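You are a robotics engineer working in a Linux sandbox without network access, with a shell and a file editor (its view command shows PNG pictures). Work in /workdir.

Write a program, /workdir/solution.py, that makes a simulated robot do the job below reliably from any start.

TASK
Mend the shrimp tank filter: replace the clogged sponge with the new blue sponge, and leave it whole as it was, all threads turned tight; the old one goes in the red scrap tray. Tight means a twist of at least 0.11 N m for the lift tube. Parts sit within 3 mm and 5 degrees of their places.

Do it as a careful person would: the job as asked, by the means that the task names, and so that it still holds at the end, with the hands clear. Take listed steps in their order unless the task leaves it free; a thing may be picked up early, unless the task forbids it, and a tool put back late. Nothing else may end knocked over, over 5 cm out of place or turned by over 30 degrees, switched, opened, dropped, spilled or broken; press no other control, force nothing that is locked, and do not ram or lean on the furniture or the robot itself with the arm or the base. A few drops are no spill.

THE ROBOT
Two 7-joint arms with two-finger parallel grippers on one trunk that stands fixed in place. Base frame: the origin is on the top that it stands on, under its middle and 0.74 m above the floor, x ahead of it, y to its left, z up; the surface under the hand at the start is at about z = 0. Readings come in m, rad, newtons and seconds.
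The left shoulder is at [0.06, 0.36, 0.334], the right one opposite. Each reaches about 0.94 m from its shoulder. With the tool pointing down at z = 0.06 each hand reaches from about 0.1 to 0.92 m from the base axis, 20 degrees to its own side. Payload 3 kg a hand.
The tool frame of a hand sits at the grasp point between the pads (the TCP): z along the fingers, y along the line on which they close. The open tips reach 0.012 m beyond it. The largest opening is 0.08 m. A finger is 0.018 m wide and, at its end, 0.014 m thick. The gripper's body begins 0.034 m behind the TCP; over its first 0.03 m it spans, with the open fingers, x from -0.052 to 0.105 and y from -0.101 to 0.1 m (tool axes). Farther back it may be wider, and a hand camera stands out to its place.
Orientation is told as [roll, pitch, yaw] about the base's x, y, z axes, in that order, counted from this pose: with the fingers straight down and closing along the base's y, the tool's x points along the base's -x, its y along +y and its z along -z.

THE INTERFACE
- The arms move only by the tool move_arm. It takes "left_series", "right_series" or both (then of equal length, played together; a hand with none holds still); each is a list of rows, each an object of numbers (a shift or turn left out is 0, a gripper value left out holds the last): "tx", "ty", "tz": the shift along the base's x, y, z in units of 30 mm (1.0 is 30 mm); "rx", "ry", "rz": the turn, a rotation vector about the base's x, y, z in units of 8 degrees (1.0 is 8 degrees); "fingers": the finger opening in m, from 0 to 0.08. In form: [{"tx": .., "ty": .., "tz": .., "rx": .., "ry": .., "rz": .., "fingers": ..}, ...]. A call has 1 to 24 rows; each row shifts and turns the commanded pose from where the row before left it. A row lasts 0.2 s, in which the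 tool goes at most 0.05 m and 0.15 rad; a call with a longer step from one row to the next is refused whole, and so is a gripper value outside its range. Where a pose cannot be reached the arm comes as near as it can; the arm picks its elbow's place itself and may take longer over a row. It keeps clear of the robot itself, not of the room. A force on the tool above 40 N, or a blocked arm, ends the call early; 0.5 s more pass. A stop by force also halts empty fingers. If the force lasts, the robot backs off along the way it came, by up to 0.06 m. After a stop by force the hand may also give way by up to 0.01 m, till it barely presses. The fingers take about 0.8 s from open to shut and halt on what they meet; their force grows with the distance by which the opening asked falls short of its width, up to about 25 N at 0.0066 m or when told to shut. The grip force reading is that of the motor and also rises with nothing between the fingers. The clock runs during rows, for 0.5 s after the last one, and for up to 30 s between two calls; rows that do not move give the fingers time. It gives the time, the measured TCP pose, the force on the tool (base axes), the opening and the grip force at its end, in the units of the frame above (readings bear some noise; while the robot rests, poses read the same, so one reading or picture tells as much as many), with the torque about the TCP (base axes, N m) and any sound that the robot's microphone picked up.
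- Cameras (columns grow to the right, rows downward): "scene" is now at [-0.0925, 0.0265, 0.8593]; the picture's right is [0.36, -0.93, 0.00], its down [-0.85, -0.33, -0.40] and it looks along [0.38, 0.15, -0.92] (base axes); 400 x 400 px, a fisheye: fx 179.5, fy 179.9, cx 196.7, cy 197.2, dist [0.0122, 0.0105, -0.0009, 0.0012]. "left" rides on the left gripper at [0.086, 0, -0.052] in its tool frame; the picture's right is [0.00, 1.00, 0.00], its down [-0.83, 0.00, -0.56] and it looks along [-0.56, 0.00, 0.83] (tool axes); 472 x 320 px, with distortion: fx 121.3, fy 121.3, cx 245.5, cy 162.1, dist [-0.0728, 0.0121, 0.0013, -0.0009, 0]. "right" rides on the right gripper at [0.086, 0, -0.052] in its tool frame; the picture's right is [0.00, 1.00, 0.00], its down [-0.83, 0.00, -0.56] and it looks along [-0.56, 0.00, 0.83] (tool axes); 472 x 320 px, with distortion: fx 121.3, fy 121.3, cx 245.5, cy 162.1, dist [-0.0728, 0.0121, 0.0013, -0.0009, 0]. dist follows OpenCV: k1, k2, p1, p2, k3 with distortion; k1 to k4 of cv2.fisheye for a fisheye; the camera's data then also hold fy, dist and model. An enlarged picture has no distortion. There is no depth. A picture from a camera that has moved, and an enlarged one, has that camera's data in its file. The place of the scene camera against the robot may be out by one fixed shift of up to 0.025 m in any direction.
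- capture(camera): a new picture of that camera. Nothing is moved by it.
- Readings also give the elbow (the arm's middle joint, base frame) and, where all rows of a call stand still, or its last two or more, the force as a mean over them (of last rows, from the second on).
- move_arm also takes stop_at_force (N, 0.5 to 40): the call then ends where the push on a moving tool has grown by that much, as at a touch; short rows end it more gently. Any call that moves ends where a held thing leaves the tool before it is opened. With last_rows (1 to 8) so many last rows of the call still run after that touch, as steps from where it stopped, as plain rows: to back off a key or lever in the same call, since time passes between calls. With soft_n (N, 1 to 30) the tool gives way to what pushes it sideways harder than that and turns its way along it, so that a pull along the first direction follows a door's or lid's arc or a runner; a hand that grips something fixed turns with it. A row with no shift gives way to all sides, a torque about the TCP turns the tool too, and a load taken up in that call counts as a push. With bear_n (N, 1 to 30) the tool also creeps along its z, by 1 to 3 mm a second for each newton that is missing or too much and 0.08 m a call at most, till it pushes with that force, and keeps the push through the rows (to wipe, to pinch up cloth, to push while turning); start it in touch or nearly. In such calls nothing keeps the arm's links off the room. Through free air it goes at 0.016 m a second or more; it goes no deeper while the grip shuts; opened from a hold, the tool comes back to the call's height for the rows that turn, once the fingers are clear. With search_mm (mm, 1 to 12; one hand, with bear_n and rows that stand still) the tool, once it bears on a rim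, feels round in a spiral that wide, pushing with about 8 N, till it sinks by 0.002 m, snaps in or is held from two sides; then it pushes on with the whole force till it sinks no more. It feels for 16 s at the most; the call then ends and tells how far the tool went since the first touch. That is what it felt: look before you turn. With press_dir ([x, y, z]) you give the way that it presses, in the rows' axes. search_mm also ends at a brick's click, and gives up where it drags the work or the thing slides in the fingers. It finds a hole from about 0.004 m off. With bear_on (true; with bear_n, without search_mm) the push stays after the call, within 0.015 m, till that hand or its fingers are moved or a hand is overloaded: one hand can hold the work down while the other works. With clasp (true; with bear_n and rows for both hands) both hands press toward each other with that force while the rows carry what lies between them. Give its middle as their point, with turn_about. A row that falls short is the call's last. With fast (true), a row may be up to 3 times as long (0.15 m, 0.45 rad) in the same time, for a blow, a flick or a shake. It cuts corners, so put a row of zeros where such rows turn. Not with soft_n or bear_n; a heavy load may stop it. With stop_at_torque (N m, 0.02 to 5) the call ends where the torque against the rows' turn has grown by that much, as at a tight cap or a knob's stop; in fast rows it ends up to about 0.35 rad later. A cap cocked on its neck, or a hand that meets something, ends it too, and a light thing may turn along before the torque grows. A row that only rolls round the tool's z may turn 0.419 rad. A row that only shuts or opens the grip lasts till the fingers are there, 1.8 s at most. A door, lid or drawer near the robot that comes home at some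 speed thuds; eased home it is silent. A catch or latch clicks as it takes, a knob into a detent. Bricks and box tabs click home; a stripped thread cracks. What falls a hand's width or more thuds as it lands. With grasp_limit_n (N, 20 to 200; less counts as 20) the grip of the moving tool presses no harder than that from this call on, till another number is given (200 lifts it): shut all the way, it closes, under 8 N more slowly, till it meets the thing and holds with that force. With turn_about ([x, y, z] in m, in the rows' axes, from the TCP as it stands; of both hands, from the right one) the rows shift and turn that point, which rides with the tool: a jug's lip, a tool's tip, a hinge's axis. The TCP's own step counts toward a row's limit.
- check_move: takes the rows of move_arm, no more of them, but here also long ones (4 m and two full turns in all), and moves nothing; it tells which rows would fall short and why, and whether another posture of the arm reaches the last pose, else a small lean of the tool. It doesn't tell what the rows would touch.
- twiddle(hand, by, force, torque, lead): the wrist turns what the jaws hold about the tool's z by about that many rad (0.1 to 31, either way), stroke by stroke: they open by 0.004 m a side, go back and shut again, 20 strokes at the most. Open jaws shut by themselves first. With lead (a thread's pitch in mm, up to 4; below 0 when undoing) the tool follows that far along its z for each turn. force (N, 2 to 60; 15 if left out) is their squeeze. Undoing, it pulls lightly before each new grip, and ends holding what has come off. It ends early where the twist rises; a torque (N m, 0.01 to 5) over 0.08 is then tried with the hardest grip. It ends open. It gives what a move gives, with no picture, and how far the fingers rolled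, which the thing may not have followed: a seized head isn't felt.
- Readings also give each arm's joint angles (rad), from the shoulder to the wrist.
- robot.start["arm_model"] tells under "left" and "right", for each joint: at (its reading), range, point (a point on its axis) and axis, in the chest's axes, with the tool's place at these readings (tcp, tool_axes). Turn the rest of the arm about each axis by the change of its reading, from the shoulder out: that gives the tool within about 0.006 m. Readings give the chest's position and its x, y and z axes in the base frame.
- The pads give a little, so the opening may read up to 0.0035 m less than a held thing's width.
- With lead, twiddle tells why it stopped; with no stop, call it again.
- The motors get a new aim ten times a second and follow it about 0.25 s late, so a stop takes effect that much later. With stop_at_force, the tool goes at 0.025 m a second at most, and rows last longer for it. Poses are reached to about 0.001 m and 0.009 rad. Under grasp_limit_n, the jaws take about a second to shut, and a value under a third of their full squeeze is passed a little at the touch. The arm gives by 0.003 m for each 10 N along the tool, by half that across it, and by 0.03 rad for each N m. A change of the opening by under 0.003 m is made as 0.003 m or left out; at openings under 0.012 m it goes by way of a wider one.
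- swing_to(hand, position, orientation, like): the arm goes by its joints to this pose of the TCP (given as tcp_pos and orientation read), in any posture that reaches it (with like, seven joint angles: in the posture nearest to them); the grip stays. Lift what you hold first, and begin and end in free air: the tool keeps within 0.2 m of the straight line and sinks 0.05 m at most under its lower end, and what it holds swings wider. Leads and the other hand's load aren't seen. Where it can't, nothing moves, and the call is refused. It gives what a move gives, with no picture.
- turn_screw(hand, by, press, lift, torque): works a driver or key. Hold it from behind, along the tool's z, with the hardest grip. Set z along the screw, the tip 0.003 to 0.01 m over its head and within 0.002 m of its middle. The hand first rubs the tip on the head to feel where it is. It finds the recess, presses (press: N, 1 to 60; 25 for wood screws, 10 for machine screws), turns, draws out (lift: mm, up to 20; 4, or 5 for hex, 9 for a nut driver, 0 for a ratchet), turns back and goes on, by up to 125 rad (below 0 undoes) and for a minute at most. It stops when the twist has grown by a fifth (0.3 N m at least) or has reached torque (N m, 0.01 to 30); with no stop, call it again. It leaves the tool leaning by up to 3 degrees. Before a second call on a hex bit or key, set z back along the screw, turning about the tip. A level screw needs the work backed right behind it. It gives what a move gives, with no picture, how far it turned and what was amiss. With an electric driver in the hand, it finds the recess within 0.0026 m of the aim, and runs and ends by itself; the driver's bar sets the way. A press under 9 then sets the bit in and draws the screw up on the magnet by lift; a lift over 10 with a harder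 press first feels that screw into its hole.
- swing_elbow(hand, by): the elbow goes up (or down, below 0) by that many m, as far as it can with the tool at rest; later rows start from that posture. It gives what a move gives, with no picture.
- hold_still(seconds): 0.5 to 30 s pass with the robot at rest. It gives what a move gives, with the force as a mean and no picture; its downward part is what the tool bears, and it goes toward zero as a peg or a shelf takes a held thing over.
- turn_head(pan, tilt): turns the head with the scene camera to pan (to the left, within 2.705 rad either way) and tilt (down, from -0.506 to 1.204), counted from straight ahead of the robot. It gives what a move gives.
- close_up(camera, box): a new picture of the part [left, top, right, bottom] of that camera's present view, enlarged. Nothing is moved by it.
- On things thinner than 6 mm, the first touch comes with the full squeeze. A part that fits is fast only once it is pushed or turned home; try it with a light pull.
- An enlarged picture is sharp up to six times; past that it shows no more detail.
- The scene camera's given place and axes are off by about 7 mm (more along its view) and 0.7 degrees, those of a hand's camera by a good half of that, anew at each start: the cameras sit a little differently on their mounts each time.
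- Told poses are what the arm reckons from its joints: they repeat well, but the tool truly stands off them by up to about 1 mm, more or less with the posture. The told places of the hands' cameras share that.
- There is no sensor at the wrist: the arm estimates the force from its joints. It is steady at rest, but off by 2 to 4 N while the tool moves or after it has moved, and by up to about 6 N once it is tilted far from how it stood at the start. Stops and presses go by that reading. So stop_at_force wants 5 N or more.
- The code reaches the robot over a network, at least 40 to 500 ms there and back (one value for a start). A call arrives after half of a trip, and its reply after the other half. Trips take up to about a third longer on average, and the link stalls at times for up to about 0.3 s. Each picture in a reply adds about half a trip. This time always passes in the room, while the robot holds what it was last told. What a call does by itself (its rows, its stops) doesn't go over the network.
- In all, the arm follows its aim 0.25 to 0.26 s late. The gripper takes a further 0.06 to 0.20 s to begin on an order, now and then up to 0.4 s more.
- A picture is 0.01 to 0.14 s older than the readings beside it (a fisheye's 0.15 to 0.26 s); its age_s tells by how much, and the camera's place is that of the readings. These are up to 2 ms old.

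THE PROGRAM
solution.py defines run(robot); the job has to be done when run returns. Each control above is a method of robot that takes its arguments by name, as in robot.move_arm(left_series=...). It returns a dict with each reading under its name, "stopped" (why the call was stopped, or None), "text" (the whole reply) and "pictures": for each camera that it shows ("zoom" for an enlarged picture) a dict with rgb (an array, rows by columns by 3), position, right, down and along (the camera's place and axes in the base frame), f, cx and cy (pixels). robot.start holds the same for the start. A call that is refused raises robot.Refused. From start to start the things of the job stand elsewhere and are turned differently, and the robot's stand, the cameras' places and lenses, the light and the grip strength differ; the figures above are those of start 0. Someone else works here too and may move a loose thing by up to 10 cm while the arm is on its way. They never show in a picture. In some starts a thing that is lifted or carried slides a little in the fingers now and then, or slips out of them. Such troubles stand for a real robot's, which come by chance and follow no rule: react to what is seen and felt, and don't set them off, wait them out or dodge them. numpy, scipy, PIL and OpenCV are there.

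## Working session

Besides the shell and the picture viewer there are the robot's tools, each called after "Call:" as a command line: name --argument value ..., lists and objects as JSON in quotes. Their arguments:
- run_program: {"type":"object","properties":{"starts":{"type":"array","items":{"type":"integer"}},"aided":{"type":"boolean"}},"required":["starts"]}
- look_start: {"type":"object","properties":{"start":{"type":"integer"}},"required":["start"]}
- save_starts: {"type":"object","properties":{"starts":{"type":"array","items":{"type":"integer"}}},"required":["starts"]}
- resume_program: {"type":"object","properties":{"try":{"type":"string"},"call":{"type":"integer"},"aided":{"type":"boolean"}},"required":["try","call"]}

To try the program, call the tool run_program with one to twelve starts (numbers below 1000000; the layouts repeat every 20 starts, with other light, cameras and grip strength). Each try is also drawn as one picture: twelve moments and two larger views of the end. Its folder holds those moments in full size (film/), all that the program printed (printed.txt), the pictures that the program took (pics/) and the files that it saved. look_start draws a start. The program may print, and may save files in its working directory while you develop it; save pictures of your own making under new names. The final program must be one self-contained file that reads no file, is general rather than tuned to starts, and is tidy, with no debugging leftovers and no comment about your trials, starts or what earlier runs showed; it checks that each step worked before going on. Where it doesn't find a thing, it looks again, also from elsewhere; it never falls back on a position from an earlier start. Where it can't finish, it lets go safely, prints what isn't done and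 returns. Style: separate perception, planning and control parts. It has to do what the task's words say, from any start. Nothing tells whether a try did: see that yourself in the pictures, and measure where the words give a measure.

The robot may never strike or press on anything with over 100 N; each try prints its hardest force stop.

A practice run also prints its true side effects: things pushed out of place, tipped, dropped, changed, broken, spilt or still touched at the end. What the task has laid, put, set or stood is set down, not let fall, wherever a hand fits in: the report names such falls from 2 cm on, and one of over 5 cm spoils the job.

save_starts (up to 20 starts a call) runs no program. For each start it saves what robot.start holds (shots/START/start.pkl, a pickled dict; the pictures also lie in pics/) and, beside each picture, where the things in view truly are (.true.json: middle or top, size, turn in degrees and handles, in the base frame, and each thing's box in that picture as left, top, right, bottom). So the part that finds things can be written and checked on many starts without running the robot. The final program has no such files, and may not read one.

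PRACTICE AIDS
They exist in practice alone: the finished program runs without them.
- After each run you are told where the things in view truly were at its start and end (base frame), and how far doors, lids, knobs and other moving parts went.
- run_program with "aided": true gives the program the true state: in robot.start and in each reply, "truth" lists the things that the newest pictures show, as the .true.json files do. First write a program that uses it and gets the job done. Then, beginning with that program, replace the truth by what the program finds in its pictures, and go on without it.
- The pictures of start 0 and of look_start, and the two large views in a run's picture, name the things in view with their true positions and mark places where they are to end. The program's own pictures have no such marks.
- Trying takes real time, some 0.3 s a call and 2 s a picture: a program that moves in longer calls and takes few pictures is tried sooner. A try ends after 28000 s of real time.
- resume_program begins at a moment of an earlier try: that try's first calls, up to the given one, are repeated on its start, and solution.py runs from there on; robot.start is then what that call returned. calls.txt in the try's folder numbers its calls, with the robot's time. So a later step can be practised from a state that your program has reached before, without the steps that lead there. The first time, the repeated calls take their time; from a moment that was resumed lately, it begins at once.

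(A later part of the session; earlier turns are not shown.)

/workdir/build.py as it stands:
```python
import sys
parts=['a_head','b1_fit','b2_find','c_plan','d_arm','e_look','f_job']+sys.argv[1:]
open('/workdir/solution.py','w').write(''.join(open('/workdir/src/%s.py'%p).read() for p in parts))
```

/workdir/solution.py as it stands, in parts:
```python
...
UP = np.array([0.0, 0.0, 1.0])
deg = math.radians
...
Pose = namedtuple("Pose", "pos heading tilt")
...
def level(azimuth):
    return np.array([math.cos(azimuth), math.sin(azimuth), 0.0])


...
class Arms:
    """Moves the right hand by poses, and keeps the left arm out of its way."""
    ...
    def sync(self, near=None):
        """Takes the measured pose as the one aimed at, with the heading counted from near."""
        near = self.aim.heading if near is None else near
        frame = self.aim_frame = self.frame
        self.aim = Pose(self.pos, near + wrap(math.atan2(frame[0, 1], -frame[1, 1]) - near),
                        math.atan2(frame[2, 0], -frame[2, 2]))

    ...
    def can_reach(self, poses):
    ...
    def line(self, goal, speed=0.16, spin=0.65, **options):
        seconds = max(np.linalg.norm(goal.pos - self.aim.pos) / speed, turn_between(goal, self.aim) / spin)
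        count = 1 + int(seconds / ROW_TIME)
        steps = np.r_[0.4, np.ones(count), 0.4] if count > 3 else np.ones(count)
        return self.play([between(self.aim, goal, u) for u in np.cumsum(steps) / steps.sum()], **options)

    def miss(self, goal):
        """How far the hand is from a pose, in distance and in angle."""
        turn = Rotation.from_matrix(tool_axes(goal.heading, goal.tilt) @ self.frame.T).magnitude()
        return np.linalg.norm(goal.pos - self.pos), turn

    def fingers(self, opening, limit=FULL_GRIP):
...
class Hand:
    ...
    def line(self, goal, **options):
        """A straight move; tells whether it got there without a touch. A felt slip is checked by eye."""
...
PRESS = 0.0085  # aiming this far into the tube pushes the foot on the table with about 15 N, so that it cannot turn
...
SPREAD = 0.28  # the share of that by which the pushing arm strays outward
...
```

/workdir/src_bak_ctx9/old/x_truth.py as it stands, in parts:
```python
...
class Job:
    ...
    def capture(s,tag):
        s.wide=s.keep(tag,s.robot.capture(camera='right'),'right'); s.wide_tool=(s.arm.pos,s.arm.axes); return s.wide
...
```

```bash
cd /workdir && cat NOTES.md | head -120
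```

```text
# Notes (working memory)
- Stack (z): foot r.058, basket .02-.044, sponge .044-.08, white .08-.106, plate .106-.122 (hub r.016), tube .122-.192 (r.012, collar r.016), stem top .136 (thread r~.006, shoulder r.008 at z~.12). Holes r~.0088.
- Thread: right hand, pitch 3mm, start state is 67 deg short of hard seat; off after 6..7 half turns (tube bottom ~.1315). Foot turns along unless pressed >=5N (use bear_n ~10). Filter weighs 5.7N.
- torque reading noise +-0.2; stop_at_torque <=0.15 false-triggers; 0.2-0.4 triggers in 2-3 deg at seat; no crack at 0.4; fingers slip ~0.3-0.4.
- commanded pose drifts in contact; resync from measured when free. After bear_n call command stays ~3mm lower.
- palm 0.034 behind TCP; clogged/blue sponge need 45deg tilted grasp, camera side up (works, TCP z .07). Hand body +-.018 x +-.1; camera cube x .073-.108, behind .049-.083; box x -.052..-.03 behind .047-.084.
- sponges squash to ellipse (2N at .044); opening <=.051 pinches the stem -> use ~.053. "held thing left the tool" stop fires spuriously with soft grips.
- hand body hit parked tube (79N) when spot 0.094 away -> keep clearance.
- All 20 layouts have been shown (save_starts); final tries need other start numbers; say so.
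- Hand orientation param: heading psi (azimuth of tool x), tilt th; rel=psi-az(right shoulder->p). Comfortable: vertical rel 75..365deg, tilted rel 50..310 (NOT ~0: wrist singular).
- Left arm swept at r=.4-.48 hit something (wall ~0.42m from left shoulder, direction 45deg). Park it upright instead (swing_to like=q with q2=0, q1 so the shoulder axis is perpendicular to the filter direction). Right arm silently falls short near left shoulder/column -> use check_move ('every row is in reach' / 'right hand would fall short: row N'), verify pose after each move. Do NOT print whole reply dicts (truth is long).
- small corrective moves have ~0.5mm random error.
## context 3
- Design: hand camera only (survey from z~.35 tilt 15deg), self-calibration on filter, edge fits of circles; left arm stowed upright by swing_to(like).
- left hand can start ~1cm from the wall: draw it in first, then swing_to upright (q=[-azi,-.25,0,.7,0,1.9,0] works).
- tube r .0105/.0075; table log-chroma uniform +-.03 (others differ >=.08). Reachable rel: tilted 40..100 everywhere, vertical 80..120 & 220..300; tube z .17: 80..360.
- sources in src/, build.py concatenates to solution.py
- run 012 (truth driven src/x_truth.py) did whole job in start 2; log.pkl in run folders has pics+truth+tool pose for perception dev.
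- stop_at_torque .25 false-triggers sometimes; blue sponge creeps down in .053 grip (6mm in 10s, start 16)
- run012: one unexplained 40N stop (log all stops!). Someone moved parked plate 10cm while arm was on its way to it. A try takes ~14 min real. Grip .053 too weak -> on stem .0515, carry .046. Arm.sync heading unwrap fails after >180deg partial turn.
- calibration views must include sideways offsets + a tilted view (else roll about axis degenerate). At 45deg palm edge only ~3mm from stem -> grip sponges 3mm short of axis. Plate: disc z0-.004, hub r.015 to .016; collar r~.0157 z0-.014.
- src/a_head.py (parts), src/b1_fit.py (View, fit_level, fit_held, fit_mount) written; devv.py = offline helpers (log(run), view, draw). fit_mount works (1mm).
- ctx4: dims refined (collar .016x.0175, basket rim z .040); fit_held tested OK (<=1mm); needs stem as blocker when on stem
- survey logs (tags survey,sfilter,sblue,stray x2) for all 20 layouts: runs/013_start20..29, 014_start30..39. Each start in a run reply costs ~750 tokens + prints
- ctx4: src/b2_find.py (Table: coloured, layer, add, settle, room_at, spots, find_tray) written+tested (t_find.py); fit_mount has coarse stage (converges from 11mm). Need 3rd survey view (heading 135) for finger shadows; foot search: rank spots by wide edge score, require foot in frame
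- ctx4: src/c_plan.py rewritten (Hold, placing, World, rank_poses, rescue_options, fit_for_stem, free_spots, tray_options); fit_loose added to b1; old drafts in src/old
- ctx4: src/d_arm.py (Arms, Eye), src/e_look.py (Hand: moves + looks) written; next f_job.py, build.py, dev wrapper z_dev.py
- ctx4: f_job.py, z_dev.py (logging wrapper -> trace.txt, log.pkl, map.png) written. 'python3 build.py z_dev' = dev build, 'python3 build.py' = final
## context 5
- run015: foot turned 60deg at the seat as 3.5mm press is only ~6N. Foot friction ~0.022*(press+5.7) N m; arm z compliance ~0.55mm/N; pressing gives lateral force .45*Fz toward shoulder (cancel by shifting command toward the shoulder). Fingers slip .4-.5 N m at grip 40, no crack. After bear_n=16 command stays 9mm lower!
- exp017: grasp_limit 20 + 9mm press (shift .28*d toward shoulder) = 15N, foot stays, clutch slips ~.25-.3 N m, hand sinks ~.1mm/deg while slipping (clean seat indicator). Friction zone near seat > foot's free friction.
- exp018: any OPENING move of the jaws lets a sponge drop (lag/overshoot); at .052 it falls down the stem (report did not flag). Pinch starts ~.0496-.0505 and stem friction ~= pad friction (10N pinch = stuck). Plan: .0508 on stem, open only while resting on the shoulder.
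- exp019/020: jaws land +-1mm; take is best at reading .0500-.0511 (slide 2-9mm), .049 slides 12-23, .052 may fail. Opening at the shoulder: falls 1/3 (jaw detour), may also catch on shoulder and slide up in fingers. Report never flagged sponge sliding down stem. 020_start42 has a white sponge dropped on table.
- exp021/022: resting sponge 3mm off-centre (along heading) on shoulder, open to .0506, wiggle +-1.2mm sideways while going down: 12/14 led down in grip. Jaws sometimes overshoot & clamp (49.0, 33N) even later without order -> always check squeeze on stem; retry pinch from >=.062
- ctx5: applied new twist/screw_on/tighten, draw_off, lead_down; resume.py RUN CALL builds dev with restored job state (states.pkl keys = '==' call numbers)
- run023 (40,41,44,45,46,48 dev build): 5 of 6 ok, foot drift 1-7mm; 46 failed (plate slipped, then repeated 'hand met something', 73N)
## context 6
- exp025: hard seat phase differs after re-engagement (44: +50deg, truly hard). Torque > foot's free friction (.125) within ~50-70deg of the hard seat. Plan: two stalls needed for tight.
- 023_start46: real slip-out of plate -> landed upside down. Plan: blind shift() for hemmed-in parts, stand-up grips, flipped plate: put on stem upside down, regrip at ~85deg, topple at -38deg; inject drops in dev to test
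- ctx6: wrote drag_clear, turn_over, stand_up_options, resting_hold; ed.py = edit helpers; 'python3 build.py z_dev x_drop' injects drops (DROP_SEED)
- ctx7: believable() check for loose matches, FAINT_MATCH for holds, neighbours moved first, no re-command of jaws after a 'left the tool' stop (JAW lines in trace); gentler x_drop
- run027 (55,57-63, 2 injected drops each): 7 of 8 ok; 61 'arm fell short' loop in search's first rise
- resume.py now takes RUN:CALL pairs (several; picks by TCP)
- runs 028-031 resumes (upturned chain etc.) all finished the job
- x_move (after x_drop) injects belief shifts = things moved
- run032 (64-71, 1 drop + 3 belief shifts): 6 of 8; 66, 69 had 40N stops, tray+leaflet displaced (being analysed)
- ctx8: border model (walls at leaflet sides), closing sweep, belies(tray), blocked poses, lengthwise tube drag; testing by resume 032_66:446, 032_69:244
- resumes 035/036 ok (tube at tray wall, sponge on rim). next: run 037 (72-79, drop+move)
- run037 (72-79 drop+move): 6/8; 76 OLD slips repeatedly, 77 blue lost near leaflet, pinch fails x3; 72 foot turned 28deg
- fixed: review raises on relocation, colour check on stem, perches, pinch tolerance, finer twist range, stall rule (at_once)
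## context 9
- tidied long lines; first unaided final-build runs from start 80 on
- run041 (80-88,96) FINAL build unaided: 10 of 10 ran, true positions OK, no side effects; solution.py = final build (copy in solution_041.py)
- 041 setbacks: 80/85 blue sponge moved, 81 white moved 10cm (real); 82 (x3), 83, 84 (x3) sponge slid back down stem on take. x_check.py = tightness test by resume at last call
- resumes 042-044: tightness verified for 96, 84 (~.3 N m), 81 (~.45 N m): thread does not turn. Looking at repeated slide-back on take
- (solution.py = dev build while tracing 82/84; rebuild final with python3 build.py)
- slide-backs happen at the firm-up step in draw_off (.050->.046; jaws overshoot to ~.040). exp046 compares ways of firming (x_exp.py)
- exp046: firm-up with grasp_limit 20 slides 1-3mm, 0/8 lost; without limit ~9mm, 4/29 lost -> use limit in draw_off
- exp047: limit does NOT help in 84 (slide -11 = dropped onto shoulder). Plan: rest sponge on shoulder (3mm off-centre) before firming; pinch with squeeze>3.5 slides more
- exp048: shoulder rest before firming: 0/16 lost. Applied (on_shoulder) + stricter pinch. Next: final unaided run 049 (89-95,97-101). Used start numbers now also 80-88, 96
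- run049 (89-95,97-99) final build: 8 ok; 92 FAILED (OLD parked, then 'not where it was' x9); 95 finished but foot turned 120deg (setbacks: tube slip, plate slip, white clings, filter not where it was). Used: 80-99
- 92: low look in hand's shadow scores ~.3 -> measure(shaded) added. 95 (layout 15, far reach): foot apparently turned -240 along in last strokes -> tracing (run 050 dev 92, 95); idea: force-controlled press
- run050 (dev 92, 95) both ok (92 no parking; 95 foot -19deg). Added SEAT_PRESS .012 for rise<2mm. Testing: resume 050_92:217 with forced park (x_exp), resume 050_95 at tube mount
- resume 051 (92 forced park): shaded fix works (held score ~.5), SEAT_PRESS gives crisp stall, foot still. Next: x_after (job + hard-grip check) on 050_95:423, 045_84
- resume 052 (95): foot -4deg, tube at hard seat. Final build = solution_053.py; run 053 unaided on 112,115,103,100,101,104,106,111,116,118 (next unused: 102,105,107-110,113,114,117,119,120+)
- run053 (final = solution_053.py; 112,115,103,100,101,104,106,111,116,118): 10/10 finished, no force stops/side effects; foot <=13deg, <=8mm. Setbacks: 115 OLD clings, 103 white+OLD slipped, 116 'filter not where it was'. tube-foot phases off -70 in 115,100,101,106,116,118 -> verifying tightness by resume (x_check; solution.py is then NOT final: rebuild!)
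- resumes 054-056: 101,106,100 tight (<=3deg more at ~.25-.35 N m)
```

```bash
cd /workdir && ls runs | grep 053 && ls runs/053_start103 runs/053_start103/film && for s in 103 115 116; do echo == $s; cat runs/053_start$s/printed.txt; done
```

```text
053_start100
053_start101
053_start103
053_start104
053_start106
053_start111
053_start112
053_start115
053_start116
053_start118
runs/053_start103:
calls.txt
film
film.png
pics
printed.txt
solution.py

runs/053_start103/film:
00_0s.png
01_29s.png
02_65s.png
03_95s.png
04_121s.png
05_175s.png
06_217s.png
07_299s.png
08_371s.png
09_460s.png
10_629s.png
11_678s.png
== 103
Setback: the white sponge has slipped from the hand.
Setback: the clogged sponge has slipped from the hand.
The filter is mended and the clogged sponge is in the scrap tray.
== 115
Setback: the clogged sponge clings to the stem.
The filter is mended and the clogged sponge is in the scrap tray.
== 116
Setback: the filter is not where it was.
The filter is mended and the clogged sponge is in the scrap tray.
```

Call:
run_program --starts '[102,105,107,108,109,110,113,114,117,119]'

```text
start 102: the program ran to its end; ended at 585 s after 485 calls; force stops 0; side effects: none; picture: runs/060_start102/film.png
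truly, at the start (base frame, m): sponge filter foot middle [0.234, 0.142, 0.068], turned -55.0 degrees; filter stone basket middle [0.234, 0.142, 0.032], turned -55.0 degrees; blue sponge middle [0.373, 0.008, 0.018], turned 37.0 degrees; filter top plate middle [0.234, 0.142, 0.114], turned -55.0 degrees; lift tube middle [0.234, 0.142, 0.157], turned -55.0 degrees; clogged sponge middle [0.234, 0.142, 0.062], turned -55.0 degrees; filter scrap top [0.517, -0.101, 0.004], turned -53.0 degrees; red scrap tray middle [0.517, -0.101, 0.015], turned -53.0 degrees; sponge filter leaflet middle [0.458, 0.272, 0.133], turned -38.0 degrees
truly, at the end (base frame, m): sponge filter foot middle [0.233, 0.14, 0.068], turned -54.0 degrees; filter stone basket middle [0.233, 0.14, 0.032], turned -54.0 degrees; blue sponge middle [0.233, 0.14, 0.062], turned -96.0 degrees; white sponge middle [0.233, 0.141, 0.093], turned -48.0 degrees; filter top plate middle [0.233, 0.14, 0.114], turned -53.0 degrees; lift tube middle [0.233, 0.14, 0.157], turned 34.0 degrees; clogged sponge middle [0.512, -0.077, 0.022], turned -109.0 degrees; filter scrap top [0.517, -0.101, 0.004], turned -54.0 degrees; sponge filter leaflet middle [0.458, 0.272, 0.133], turned -38.0 degrees; red scrap tray middle [0.517, -0.101, 0.015], turned -54.0 degrees
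Setback: something has been moved.
The filter is mended and the clogged sponge is in the scrap tray.

start 105: the program ran to its end; ended at 590 s after 505 calls; force stops 0; side effects: none; picture: runs/060_start105/film.png
truly, at the start (base frame, m): sponge filter foot middle [0.2, 0.238, 0.068], turned -34.0 degrees; filter stone basket middle [0.2, 0.238, 0.032], turned -34.0 degrees; blue sponge middle [0.178, 0.043, 0.018], turned -34.0 degrees; white sponge middle [0.2, 0.238, 0.093], turned -34.0 degrees; filter top plate middle [0.2, 0.238, 0.114], turned -34.0 degrees; lift tube middle [0.2, 0.238, 0.157], turned -34.0 degrees; clogged sponge middle [0.2, 0.238, 0.062], turned -34.0 degrees; filter scrap top [0.44, -0.03, 0.004], turned -46.0 degrees; sponge filter leaflet middle [0.34, 0.402, 0.133], turned -36.0 degrees; red scrap tray middle [0.44, -0.03, 0.015], turned -46.0 degrees
truly, at the end (base frame, m): sponge filter foot middle [0.201, 0.233, 0.068], turned -39.0 degrees; filter stone basket middle [0.201, 0.233, 0.032], turned -39.0 degrees; blue sponge middle [0.201, 0.233, 0.062], turned -28.0 degrees; white sponge middle [0.201, 0.233, 0.093], turned -51.0 degrees; filter top plate middle [0.201, 0.233, 0.114], turned -53.0 degrees; lift tube middle [0.201, 0.232, 0.157], turned -38.0 degrees; clogged sponge middle [0.423, -0.013, 0.022], turned -58.0 degrees; filter scrap top [0.439, -0.03, 0.004], turned -46.0 degrees; red scrap tray middle [0.439, -0.03, 0.015], turned -46.0 degrees; sponge filter leaflet middle [0.34, 0.402, 0.133], turned -36.0 degrees
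Setback: the clogged sponge clings to the stem.
The filter is mended and the clogged sponge is in the scrap tray.

start 107: the program ran to its end; ended at 505 s after 468 calls; force stops 0; side effects: none; picture: runs/060_start107/film.png
truly, at the start (base frame, m): sponge filter foot middle [0.303, 0.168, 0.068], turned -113.0 degrees; filter stone basket middle [0.303, 0.168, 0.032], turned -113.0 degrees; blue sponge middle [0.252, -0.001, 0.018], turned -67.0 degrees; white sponge middle [0.303, 0.168, 0.093], turned -113.0 degrees; filter top plate middle [0.303, 0.168, 0.114], turned -113.0 degrees; lift tube middle [0.303, 0.168, 0.157], turned -113.0 degrees; clogged sponge middle [0.303, 0.168, 0.062], turned -113.0 degrees; filter scrap top [0.522, -0.07, 0.004], turned -39.0 degrees; sponge filter leaflet middle [0.416, 0.407, 0.133], turned -30.0 degrees; red scrap tray middle [0.522, -0.07, 0.015], turned -39.0 degrees
truly, at the end (base frame, m): sponge filter foot middle [0.304, 0.168, 0.068], turned -113.0 degrees; filter stone basket middle [0.304, 0.168, 0.032], turned -113.0 degrees; blue sponge middle [0.304, 0.168, 0.062], turned -57.0 degrees; white sponge middle [0.304, 0.168, 0.093], turned -120.0 degrees; filter top plate middle [0.304, 0.168, 0.114], turned -140.0 degrees; lift tube middle [0.304, 0.168, 0.157], turned 6.0 degrees; clogged sponge middle [0.521, -0.068, 0.022], turned -108.0 degrees; filter scrap top [0.523, -0.07, 0.004], turned -39.0 degrees; sponge filter leaflet middle [0.416, 0.407, 0.133], turned -30.0 degrees; red scrap tray middle [0.523, -0.07, 0.015], turned -39.0 degrees
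Setback: the clogged sponge met something on its way down.
Setback: something has been moved.
The filter is mended and the clogged sponge is in the scrap tray.

start 108: the program ran to its end; ended at 592 s after 494 calls; force stops 0; side effects: none; picture: runs/060_start108/film.png
truly, at the start (base frame, m): sponge filter foot middle [0.219, 0.206, 0.068], turned 11.0 degrees; filter stone basket middle [0.219, 0.206, 0.032], turned 11.0 degrees; blue sponge middle [0.467, 0.112, 0.018], turned -144.0 degrees; white sponge middle [0.219, 0.206, 0.093], turned 11.0 degrees; filter top plate middle [0.219, 0.206, 0.114], turned 11.0 degrees; lift tube middle [0.219, 0.206, 0.157], turned 11.0 degrees; clogged sponge middle [0.219, 0.206, 0.062], turned 11.0 degrees; filter scrap top [0.616, 0.135, 0.004], turned -40.0 degrees; sponge filter leaflet middle [0.405, 0.493, 0.133], turned -50.0 degrees; red scrap tray middle [0.616, 0.135, 0.015], turned -40.0 degrees
truly, at the end (base frame, m): sponge filter foot middle [0.219, 0.203, 0.068], turned 11.0 degrees; filter stone basket middle [0.22, 0.203, 0.032], turned 12.0 degrees; blue sponge middle [0.22, 0.203, 0.062], turned 21.0 degrees; white sponge middle [0.22, 0.202, 0.093], turned 22.0 degrees; filter top plate middle [0.22, 0.202, 0.114], turned 14.0 degrees; lift tube middle [0.219, 0.203, 0.157], turned 61.0 degrees; clogged sponge middle [0.607, 0.159, 0.022], turned -39.0 degrees; filter scrap top [0.616, 0.135, 0.004], turned -40.0 degrees; red scrap tray middle [0.616, 0.135, 0.015], turned -40.0 degrees
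The filter is mended and the clogged sponge is in the scrap tray.

start 109: the program ran to its end; ended at 651 s after 510 calls; force stops 0; side effects: none; picture: runs/060_start109/film.png
truly, at the start (base frame, m): sponge filter foot middle [0.262, 0.288, 0.068], turned -70.0 degrees; filter stone basket middle [0.262, 0.288, 0.032], turned -70.0 degrees; blue sponge middle [0.344, 0.126, 0.018], turned 167.0 degrees; white sponge middle [0.262, 0.288, 0.093], turned -70.0 degrees; filter top plate middle [0.262, 0.288, 0.114], turned -70.0 degrees; lift tube middle [0.262, 0.288, 0.157], turned -70.0 degrees; clogged sponge middle [0.262, 0.288, 0.062], turned -70.0 degrees; filter scrap top [0.374, -0.089, 0.004], turned 54.0 degrees; sponge filter leaflet middle [0.437, 0.411, 0.133], turned -50.0 degrees; red scrap tray middle [0.374, -0.089, 0.015], turned 54.0 degrees; water test box middle [0.177, 0.757, 0.05], turned -50.0 degrees
truly, at the end (base frame, m): sponge filter foot middle [0.264, 0.281, 0.068], turned -74.0 degrees; filter stone basket middle [0.265, 0.282, 0.032], turned -74.0 degrees; blue sponge middle [0.265, 0.281, 0.062], turned 175.0 degrees; white sponge middle [0.265, 0.281, 0.093], turned -73.0 degrees; filter top plate middle [0.265, 0.281, 0.114], turned -53.0 degrees; lift tube middle [0.264, 0.281, 0.157], turned -140.0 degrees; clogged sponge middle [0.383, -0.096, 0.022], turned -64.0 degrees; filter scrap top [0.373, -0.088, 0.004], turned 54.0 degrees; sponge filter leaflet middle [0.437, 0.411, 0.133], turned -50.0 degrees; red scrap tray middle [0.373, -0.088, 0.015], turned 54.0 degrees
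Setback: something has been moved.
The filter is mended and the clogged sponge is in the scrap tray.

start 110: the program ran to its end; ended at 667 s after 483 calls; force stops 0; side effects: none; picture: runs/060_start110/film.png
truly, at the start (base frame, m): sponge filter foot middle [0.291, 0.142, 0.068], turned -5.0 degrees; filter stone basket middle [0.291, 0.142, 0.032], turned -5.0 degrees; blue sponge middle [0.441, 0.052, 0.018], turned 44.0 degrees; white sponge middle [0.291, 0.142, 0.093], turned -5.0 degrees; filter top plate middle [0.291, 0.142, 0.114], turned -5.0 degrees; lift tube middle [0.291, 0.142, 0.157], turned -5.0 degrees; clogged sponge middle [0.291, 0.142, 0.062], turned -5.0 degrees; filter scrap top [0.422, -0.125, 0.004], turned -73.0 degrees; sponge filter leaflet middle [0.409, 0.404, 0.133], turned -55.0 degrees; red scrap tray middle [0.422, -0.125, 0.015], turned -73.0 degrees
truly, at the end (base frame, m): sponge filter foot middle [0.289, 0.139, 0.068], turned -5.0 degrees; filter stone basket middle [0.289, 0.139, 0.032], turned -4.0 degrees; blue sponge middle [0.288, 0.138, 0.062], turned -11.0 degrees; white sponge middle [0.289, 0.138, 0.093], turned -11.0 degrees; filter top plate middle [0.289, 0.139, 0.114], turned 6.0 degrees; lift tube middle [0.289, 0.139, 0.157], turned 36.0 degrees; clogged sponge middle [0.42, -0.124, 0.022], turned 57.0 degrees; filter scrap top [0.421, -0.126, 0.004], turned -73.0 degrees; sponge filter leaflet middle [0.409, 0.404, 0.133], turned -55.0 degrees; red scrap tray middle [0.421, -0.126, 0.015], turned -73.0 degrees
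Setback: the clogged sponge met something on its way down.
The filter is mended and the clogged sponge is in the scrap tray.

start 113: the program ran to its end; ended at 665 s after 459 calls; force stops 0; side effects: none; picture: runs/060_start113/film.png
truly, at the start (base frame, m): sponge filter foot middle [0.125, 0.144, 0.068], turned -25.0 degrees; filter stone basket middle [0.125, 0.144, 0.032], turned -25.0 degrees; blue sponge middle [0.179, -0.027, 0.018], turned -87.0 degrees; white sponge middle [0.125, 0.144, 0.093], turned -25.0 degrees; filter top plate middle [0.125, 0.144, 0.114], turned -25.0 degrees; lift tube middle [0.125, 0.144, 0.157], turned -25.0 degrees; clogged sponge middle [0.125, 0.144, 0.062], turned -25.0 degrees; filter scrap top [0.41, 0.026, 0.004], turned 141.0 degrees; red scrap tray middle [0.41, 0.026, 0.015], turned 141.0 degrees; sponge filter leaflet middle [0.404, 0.312, 0.133], turned -46.0 degrees
truly, at the end (base frame, m): sponge filter foot middle [0.125, 0.141, 0.068], turned -25.0 degrees; filter stone basket middle [0.125, 0.141, 0.032], turned -25.0 degrees; blue sponge middle [0.125, 0.142, 0.062], turned -80.0 degrees; white sponge middle [0.125, 0.142, 0.093], turned -16.0 degrees; filter top plate middle [0.126, 0.142, 0.114], turned -25.0 degrees; lift tube middle [0.125, 0.141, 0.157], turned 1.0 degrees; clogged sponge middle [0.425, 0.014, 0.022], turned -53.0 degrees; filter scrap top [0.41, 0.026, 0.004], turned 141.0 degrees; sponge filter leaflet middle [0.404, 0.312, 0.133], turned -46.0 degrees; red scrap tray middle [0.41, 0.026, 0.015], turned 141.0 degrees
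The filter is mended and the clogged sponge is in the scrap tray.

start 114: the program ran to its end; ended at 569 s after 483 calls; force stops 0; side effects: none; picture: runs/060_start114/film.png
truly, at the start (base frame, m): sponge filter foot middle [0.145, 0.167, 0.068], turned -63.0 degrees; filter stone basket middle [0.145, 0.167, 0.032], turned -63.0 degrees; blue sponge middle [0.398, 0.133, 0.018], turned -95.0 degrees; white sponge middle [0.145, 0.167, 0.093], turned -63.0 degrees; filter top plate middle [0.145, 0.167, 0.114], turned -63.0 degrees; lift tube middle [0.145, 0.167, 0.157], turned -63.0 degrees; clogged sponge middle [0.145, 0.167, 0.062], turned -63.0 degrees; filter scrap top [0.438, -0.059, 0.004], turned -48.0 degrees; sponge filter leaflet middle [0.434, 0.411, 0.133], turned -44.0 degrees; red scrap tray middle [0.438, -0.059, 0.015], turned -48.0 degrees
truly, at the end (base frame, m): sponge filter foot middle [0.144, 0.162, 0.068], turned -63.0 degrees; filter stone basket middle [0.144, 0.162, 0.032], turned -63.0 degrees; blue sponge middle [0.144, 0.163, 0.062], turned 141.0 degrees; white sponge middle [0.144, 0.163, 0.093], turned -62.0 degrees; filter top plate middle [0.144, 0.163, 0.114], turned -62.0 degrees; lift tube middle [0.144, 0.162, 0.157], turned -11.0 degrees; clogged sponge middle [0.435, -0.058, 0.022], turned -85.0 degrees; filter scrap top [0.438, -0.059, 0.004], turned -49.0 degrees; red scrap tray middle [0.438, -0.059, 0.015], turned -49.0 degrees; sponge filter leaflet middle [0.434, 0.411, 0.133], turned -44.0 degrees
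Setback: the clogged sponge clings to the stem.
The filter is mended and the clogged sponge is in the scrap tray.

start 117: the program ran to its end; ended at 597 s after 502 calls; force stops 0; side effects: none; picture: runs/060_start117/film.png
truly, at the start (base frame, m): sponge filter foot middle [0.272, 0.189, 0.068], turned 13.0 degrees; filter stone basket middle [0.272, 0.189, 0.032], turned 13.0 degrees; blue sponge middle [0.327, -0.006, 0.018], turned 128.0 degrees; white sponge middle [0.272, 0.189, 0.093], turned 13.0 degrees; filter top plate middle [0.272, 0.189, 0.114], turned 13.0 degrees; lift tube middle [0.272, 0.189, 0.157], turned 13.0 degrees; clogged sponge middle [0.272, 0.189, 0.062], turned 13.0 degrees; filter scrap top [0.541, 0.192, 0.004], turned 40.0 degrees; sponge filter leaflet middle [0.393, 0.463, 0.133], turned -44.0 degrees; red scrap tray middle [0.541, 0.192, 0.015], turned 40.0 degrees
truly, at the end (base frame, m): sponge filter foot middle [0.268, 0.183, 0.068], turned 13.0 degrees; filter stone basket middle [0.268, 0.183, 0.032], turned 13.0 degrees; blue sponge middle [0.268, 0.183, 0.062], turned 153.0 degrees; white sponge middle [0.269, 0.184, 0.093], turned -143.0 degrees; filter top plate middle [0.268, 0.184, 0.114], turned 13.0 degrees; lift tube middle [0.268, 0.183, 0.157], turned -64.0 degrees; clogged sponge middle [0.538, 0.192, 0.022], turned -5.0 degrees; filter scrap top [0.541, 0.192, 0.004], turned 40.0 degrees; red scrap tray middle [0.541, 0.192, 0.015], turned 40.0 degrees; sponge filter leaflet middle [0.393, 0.463, 0.133], turned -44.0 degrees
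The filter is mended and the clogged sponge is in the scrap tray.

start 119: the program ran to its end; ended at 589 s after 481 calls; force stops 0; side effects: none; picture: runs/060_start119/film.png
truly, at the start (base frame, m): sponge filter foot middle [0.199, 0.239, 0.068], turned -56.0 degrees; filter stone basket middle [0.199, 0.239, 0.032], turned -56.0 degrees; blue sponge middle [0.273, 0.007, 0.018], turned 40.0 degrees; white sponge middle [0.199, 0.239, 0.093], turned -56.0 degrees; filter top plate middle [0.199, 0.239, 0.114], turned -56.0 degrees; lift tube middle [0.199, 0.239, 0.157], turned -56.0 degrees; clogged sponge middle [0.199, 0.239, 0.062], turned -56.0 degrees; filter scrap top [0.467, 0.011, 0.004], turned 38.0 degrees; sponge filter leaflet middle [0.36, 0.368, 0.133], turned -46.0 degrees; red scrap tray middle [0.467, 0.011, 0.015], turned 38.0 degrees
truly, at the end (base frame, m): sponge filter foot middle [0.196, 0.234, 0.068], turned -58.0 degrees; filter stone basket middle [0.195, 0.233, 0.032], turned -58.0 degrees; blue sponge middle [0.195, 0.233, 0.062], turned 23.0 degrees; white sponge middle [0.196, 0.234, 0.093], turned -52.0 degrees; filter top plate middle [0.195, 0.234, 0.114], turned -65.0 degrees; lift tube middle [0.196, 0.234, 0.157], turned 69.0 degrees; clogged sponge middle [0.464, 0.011, 0.022], turned -72.0 degrees; filter scrap top [0.467, 0.011, 0.004], turned 38.0 degrees; sponge filter leaflet middle [0.36, 0.368, 0.133], turned -46.0 degrees; red scrap tray middle [0.467, 0.011, 0.015], turned 38.0 degrees
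The filter is mended and the clogged sponge is in the scrap tray.
```

```bash
cd /workdir
python3 - <<'E'
import cv2,glob,numpy as np
im=cv2.imread('runs/060_start102/film.png'); print(im.shape)
import os
print(os.listdir('runs/060_start102/film'))
for f in sorted(glob.glob('runs/060_start102/film/*'))[-1:]:
    print(f,cv2.imread(f).shape)
E
for s in 102 105 107 108 109 110 113 114 117 119; do echo -n "$s: "; tail -n 1 runs/060_start$s/calls.txt | cut -c1-150; done; for s in 112 104 111 103 116; do echo -n "$s: "; tail -n 1 runs/053_start$s/calls.txt | cut -c1-150; done
```

```text
(1000, 1280, 3)
['10_477s.png', '06_190s.png', '03_81s.png', '11_585s.png', '00_0s.png', '02_54s.png', '08_294s.png', '04_110s.png', '09_363s.png', '01_23s.png', '05_142s.png', '07_236s.png']
runs/060_start102/film/11_585s.png (400, 640, 3)
102: 485 584.4 s close_up
105: 505 589.4 s close_up
107: 468 505.0 s close_up
108: 494 591.8 s close_up
109: 510 651.1 s close_up
110: 483 667.1 s close_up
113: 459 664.3 s close_up
114: 483 568.9 s close_up
117: 502 597.2 s close_up
119: 481 588.7 s close_up
112: 473 538.7 s close_up
104: 498 559.6 s close_up
111: 491 578.5 s close_up
103: 587 677.4 s close_up
116: 682 753.2 s close_up
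```

View /workdir/runs/060_start107/film.png

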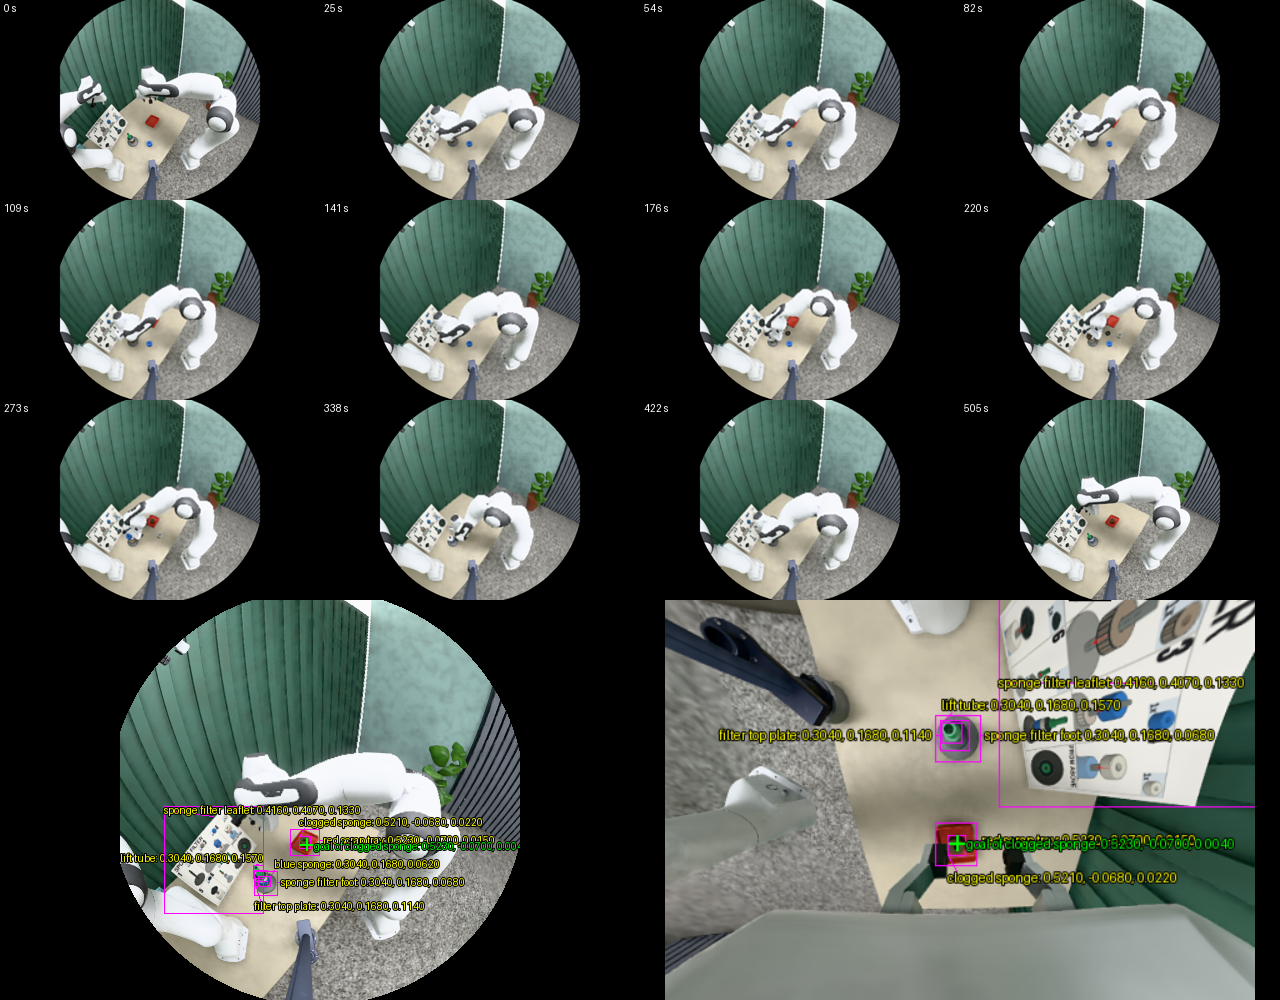

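```bash
cd /workdir && sed -n '/^class Arms/,/^class Eye/p' src/d_arm.py
```

```text
class Arms:
    """Moves the right hand by poses, and keeps the left arm out of its way."""

    def __init__(self, robot):
        self.robot = robot
        self.reading = robot.start
        self.limit = FULL_GRIP
        self.sync(math.pi)

    @property
    def pos(self):
        return np.array(self.reading["right_tcp_pos"])

    @property
    def frame(self):
        return Rotation.from_euler("xyz", self.reading["right_orientation"]).as_matrix() @ FINGERS_DOWN

    @property
    def opening(self):
        return self.reading["right_opening"]

    @property
    def squeeze(self):
        return self.reading["right_finger_force"]

    def weigh(self):
        """The upward force on the hand at rest."""
        self.reading = self.robot.hold_still(seconds=0.5)
        return self.reading.get("right_mean force", self.reading["right_force"])[2]

    def sync(self, near=None):
        """Takes the measured pose as the one aimed at, with the heading counted from near."""
        near = self.aim.heading if near is None else near
        frame = self.aim_frame = self.frame
        self.aim = Pose(self.pos, near + wrap(math.atan2(frame[0, 1], -frame[1, 1]) - near),
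                        math.atan2(frame[2, 0], -frame[2, 2]))

    def rows_through(self, poses):
        rows, pos, frame = [], self.aim.pos, self.aim_frame
        for pose in poses:
            new = tool_axes(pose.heading, pose.tilt)
            rows.append(row(pose.pos - pos, Rotation.from_matrix(new @ frame.T).as_rotvec()))
            pos, frame = pose.pos, new
        return rows

    def can_reach(self, poses):
        steps = []
        for a, b in zip([self.aim] + poses, poses):
            count = 1 + int(turn_between(a, b) / 2.0)
            steps += [between(a, b, (k + 1) / count) for k in range(count)]
        try:
            return "fall short" not in self.robot.check_move(right_series=self.rows_through(steps))["text"]
        except self.robot.Refused:
            return False

    def play(self, poses, **options):
        """Runs through poses, a row each, and tells the kind of stop if there was one."""
        for first in range(0, len(poses), 24):
            batch = poses[first:first + 24]
            self.reading = self.robot.move_arm(right_series=self.rows_through(batch), **options)
            if self.reading["stopped"]:
                self.sync((self.aim.heading + batch[-1].heading) / 2)
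                return kind_of_stop(self.reading["stopped"])
            self.aim, self.aim_frame = batch[-1], tool_axes(batch[-1].heading, batch[-1].tilt)
        return None

    def line(self, goal, speed=0.16, spin=0.65, **options):
        seconds = max(np.linalg.norm(goal.pos - self.aim.pos) / speed, turn_between(goal, self.aim) / spin)
        count = 1 + int(seconds / ROW_TIME)
        steps = np.r_[0.4, np.ones(count), 0.4] if count > 3 else np.ones(count)
        return self.play([between(self.aim, goal, u) for u in np.cumsum(steps) / steps.sum()], **options)

    def miss(self, goal):
        """How far the hand is from a pose, in distance and in angle."""
        turn = Rotation.from_matrix(tool_axes(goal.heading, goal.tilt) @ self.frame.T).magnitude()
        return np.linalg.norm(goal.pos - self.pos), turn

    def fingers(self, opening, limit=FULL_GRIP):
        options = {} if limit == self.limit else {"grasp_limit_n": limit}
        rows = [{"fingers": float(np.clip(opening, 0.0, 0.08))}]
        self.limit = limit
        for _ in range(3):
            self.reading = self.robot.move_arm(right_series=rows, **options)
            if not self.reading["stopped"]:
                return
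            self.reading = self.robot.hold_still(seconds=0.8)
            self.sync()
            if abs(self.opening - opening) < 0.002:
                return

    def pinch(self, opening):
        """Shuts lightly to an exact opening. Where the jaws miss it, it tries again and asks less of them."""
        asked = opening
        for ease in np.linspace(0, 1, 16) ** 2:
            self.fingers(asked)
            error = self.opening - opening
            if abs(error) < 0.0008 + 0.0012 * ease and self.squeeze < 3.0 + 2.0 * ease:
                return
            asked -= np.clip(error, -0.0002, 0.0002)
            self.fingers(opening + 0.016)
        raise Setback("the jaws do not stop at the opening asked")

    def draw_in_left(self, shoulder):
        shift = shoulder + [0.30, -0.03, 0.17] - self.reading["left_tcp_pos"]
        count = 1 + int(np.linalg.norm(shift) / 0.03)
        self.reading = self.robot.move_arm(left_series=[row(shift / count)] * count)

    def stow_left(self, azimuth):
        """Stands the left arm upright, with its narrow side toward an azimuth."""
        model = self.robot.start["arm_model"]["left"]
        joints = [-azimuth, -0.25, 0.0, 0.7, 0.0, 1.9, 0.0]
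        frame, pos = np.array(model["tool_axes"]).T, np.array(model["tcp"])
        for k in reversed(range(7)):
            turn = turned(np.array(model["axis"][k]) * (joints[k] - model["at"][k]))
            frame, pos = turn @ frame, turn @ (pos - model["point"][k]) + model["point"][k]
        try:
            self.reading = self.robot.swing_to(
                hand="left", position=(pos + self.robot.start["chest position"]).tolist(),
                orientation=Rotation.from_matrix(frame @ FINGERS_DOWN).as_euler("xyz").tolist(), like=joints)
        except self.robot.Refused as refusal:
            print(f"The left arm stays where it is: {refusal}")


class Eye:
```

```bash
cd /workdir && cat > src/x_check.py <<'E'


def run(robot):
    a = Arms(robot)
    def truth():
        t = {x['name']: x for x in robot.capture(camera='right')['truth']}
        return t['sponge filter foot'], t['lift tube']
    foot, tube = truth()
    c = np.array(foot['centre']) * [1, 1, 0]
    bearing = math.atan2(c[1] + 0.36, c[0] - 0.06)
    a.sync(bearing + math.pi)
    a.fingers(0.05, 40)
    for rel in (140, 170, 120, 200, 240):
        h = bearing + deg(rel)
        above, at = Pose(c + UP * 0.26, h, 0.0), Pose(c + UP * 0.17, h, 0.0)
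        if a.can_reach([above, at, at._replace(heading=h - deg(60))]):
            break
    a.line(above); a.sync(); a.line(above)
    for _ in range(4):
        stop = a.line(at, speed=0.05, stop_at_force=10); a.sync()
        if not stop:
            break
    a.line(at)
    a.fingers(0.0, 200)
    if a.miss(at)[0] > 0.004 or not 0.015 < a.opening < 0.024:
        print('VOID', a.miss(at), a.opening)
        return
    def report(tag):
        r = a.reading; f, t = truth()
        print(tag, 'hand %.0f foot %.0f tube-foot %.0f Tz %.2f' % (math.degrees(a.aim.heading - h), f['yaw'], (t['yaw'] - f['yaw'] + 180) % 360 - 180, r['right_wrist_torque'][2]), [l for l in r['text'].splitlines() if 'crack' in l][:1] or '')
    report('grip')
    base = a.aim
    a.line(base._replace(heading=h - deg(8)), spin=0.4); report('free')
    pos = base.pos - PRESS * (UP + SPREAD * level(bearing))
    a.line(a.aim._replace(pos=pos), speed=0.02)
    for k in range(2):
        a.line(Pose(pos, a.aim.heading - deg(20), 0.0), spin=0.5); report('turn')
E
python3 build.py x_check && python3 -c "import ast;ast.parse(open('solution.py').read())" && tail -n 4 runs/060_start107/calls.txt
```

```text
465 502.8 s move_arm
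466 504.8 s move_arm
467 504.9 s capture
468 505.0 s close_up
```

Call:
resume_program --try "060_start107" --call 466 --aided true

```text
start 107: the program ran to its end; ended at 522 s after 16 calls; force stops 0; side effects: filter tube is still touched; picture: runs/061_start107/film.png
truly, at the start (base frame, m): sponge filter foot middle [0.303, 0.168, 0.068], turned -113.0 degrees; filter stone basket middle [0.303, 0.168, 0.032], turned -113.0 degrees; blue sponge middle [0.252, -0.001, 0.018], turned -67.0 degrees; white sponge middle [0.303, 0.168, 0.093], turned -113.0 degrees; filter top plate middle [0.303, 0.168, 0.114], turned -113.0 degrees; lift tube middle [0.303, 0.168, 0.157], turned -113.0 degrees; clogged sponge middle [0.303, 0.168, 0.062], turned -113.0 degrees; filter scrap top [0.522, -0.07, 0.004], turned -39.0 degrees; sponge filter leaflet middle [0.416, 0.407, 0.133], turned -30.0 degrees; red scrap tray middle [0.522, -0.07, 0.015], turned -39.0 degrees
truly, at the end (base frame, m): sponge filter foot middle [0.304, 0.168, 0.068], turned -113.0 degrees; filter stone basket middle [0.304, 0.168, 0.032], turned -113.0 degrees; blue sponge middle [0.304, 0.168, 0.062], turned -57.0 degrees; white sponge middle [0.304, 0.168, 0.093], turned -120.0 degrees; filter top plate middle [0.304, 0.167, 0.113], turned -140.0 degrees; lift tube middle [0.304, 0.168, 0.156], turned -42.0 degrees; clogged sponge middle [0.521, -0.068, 0.022], turned -108.0 degrees; filter scrap top [0.523, -0.07, 0.004], turned -39.0 degrees; sponge filter leaflet middle [0.416, 0.407, 0.133], turned -30.0 degrees; red scrap tray middle [0.523, -0.07, 0.015], turned -39.0 degrees
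grip hand 0 foot -113 tube-foot 119 Tz -0.02 
free hand -8 foot -113 tube-foot 111 Tz -0.18 
turn hand -28 foot -113 tube-foot 91 Tz -0.11 
turn hand -48 foot -113 tube-foot 71 Tz -0.07
```

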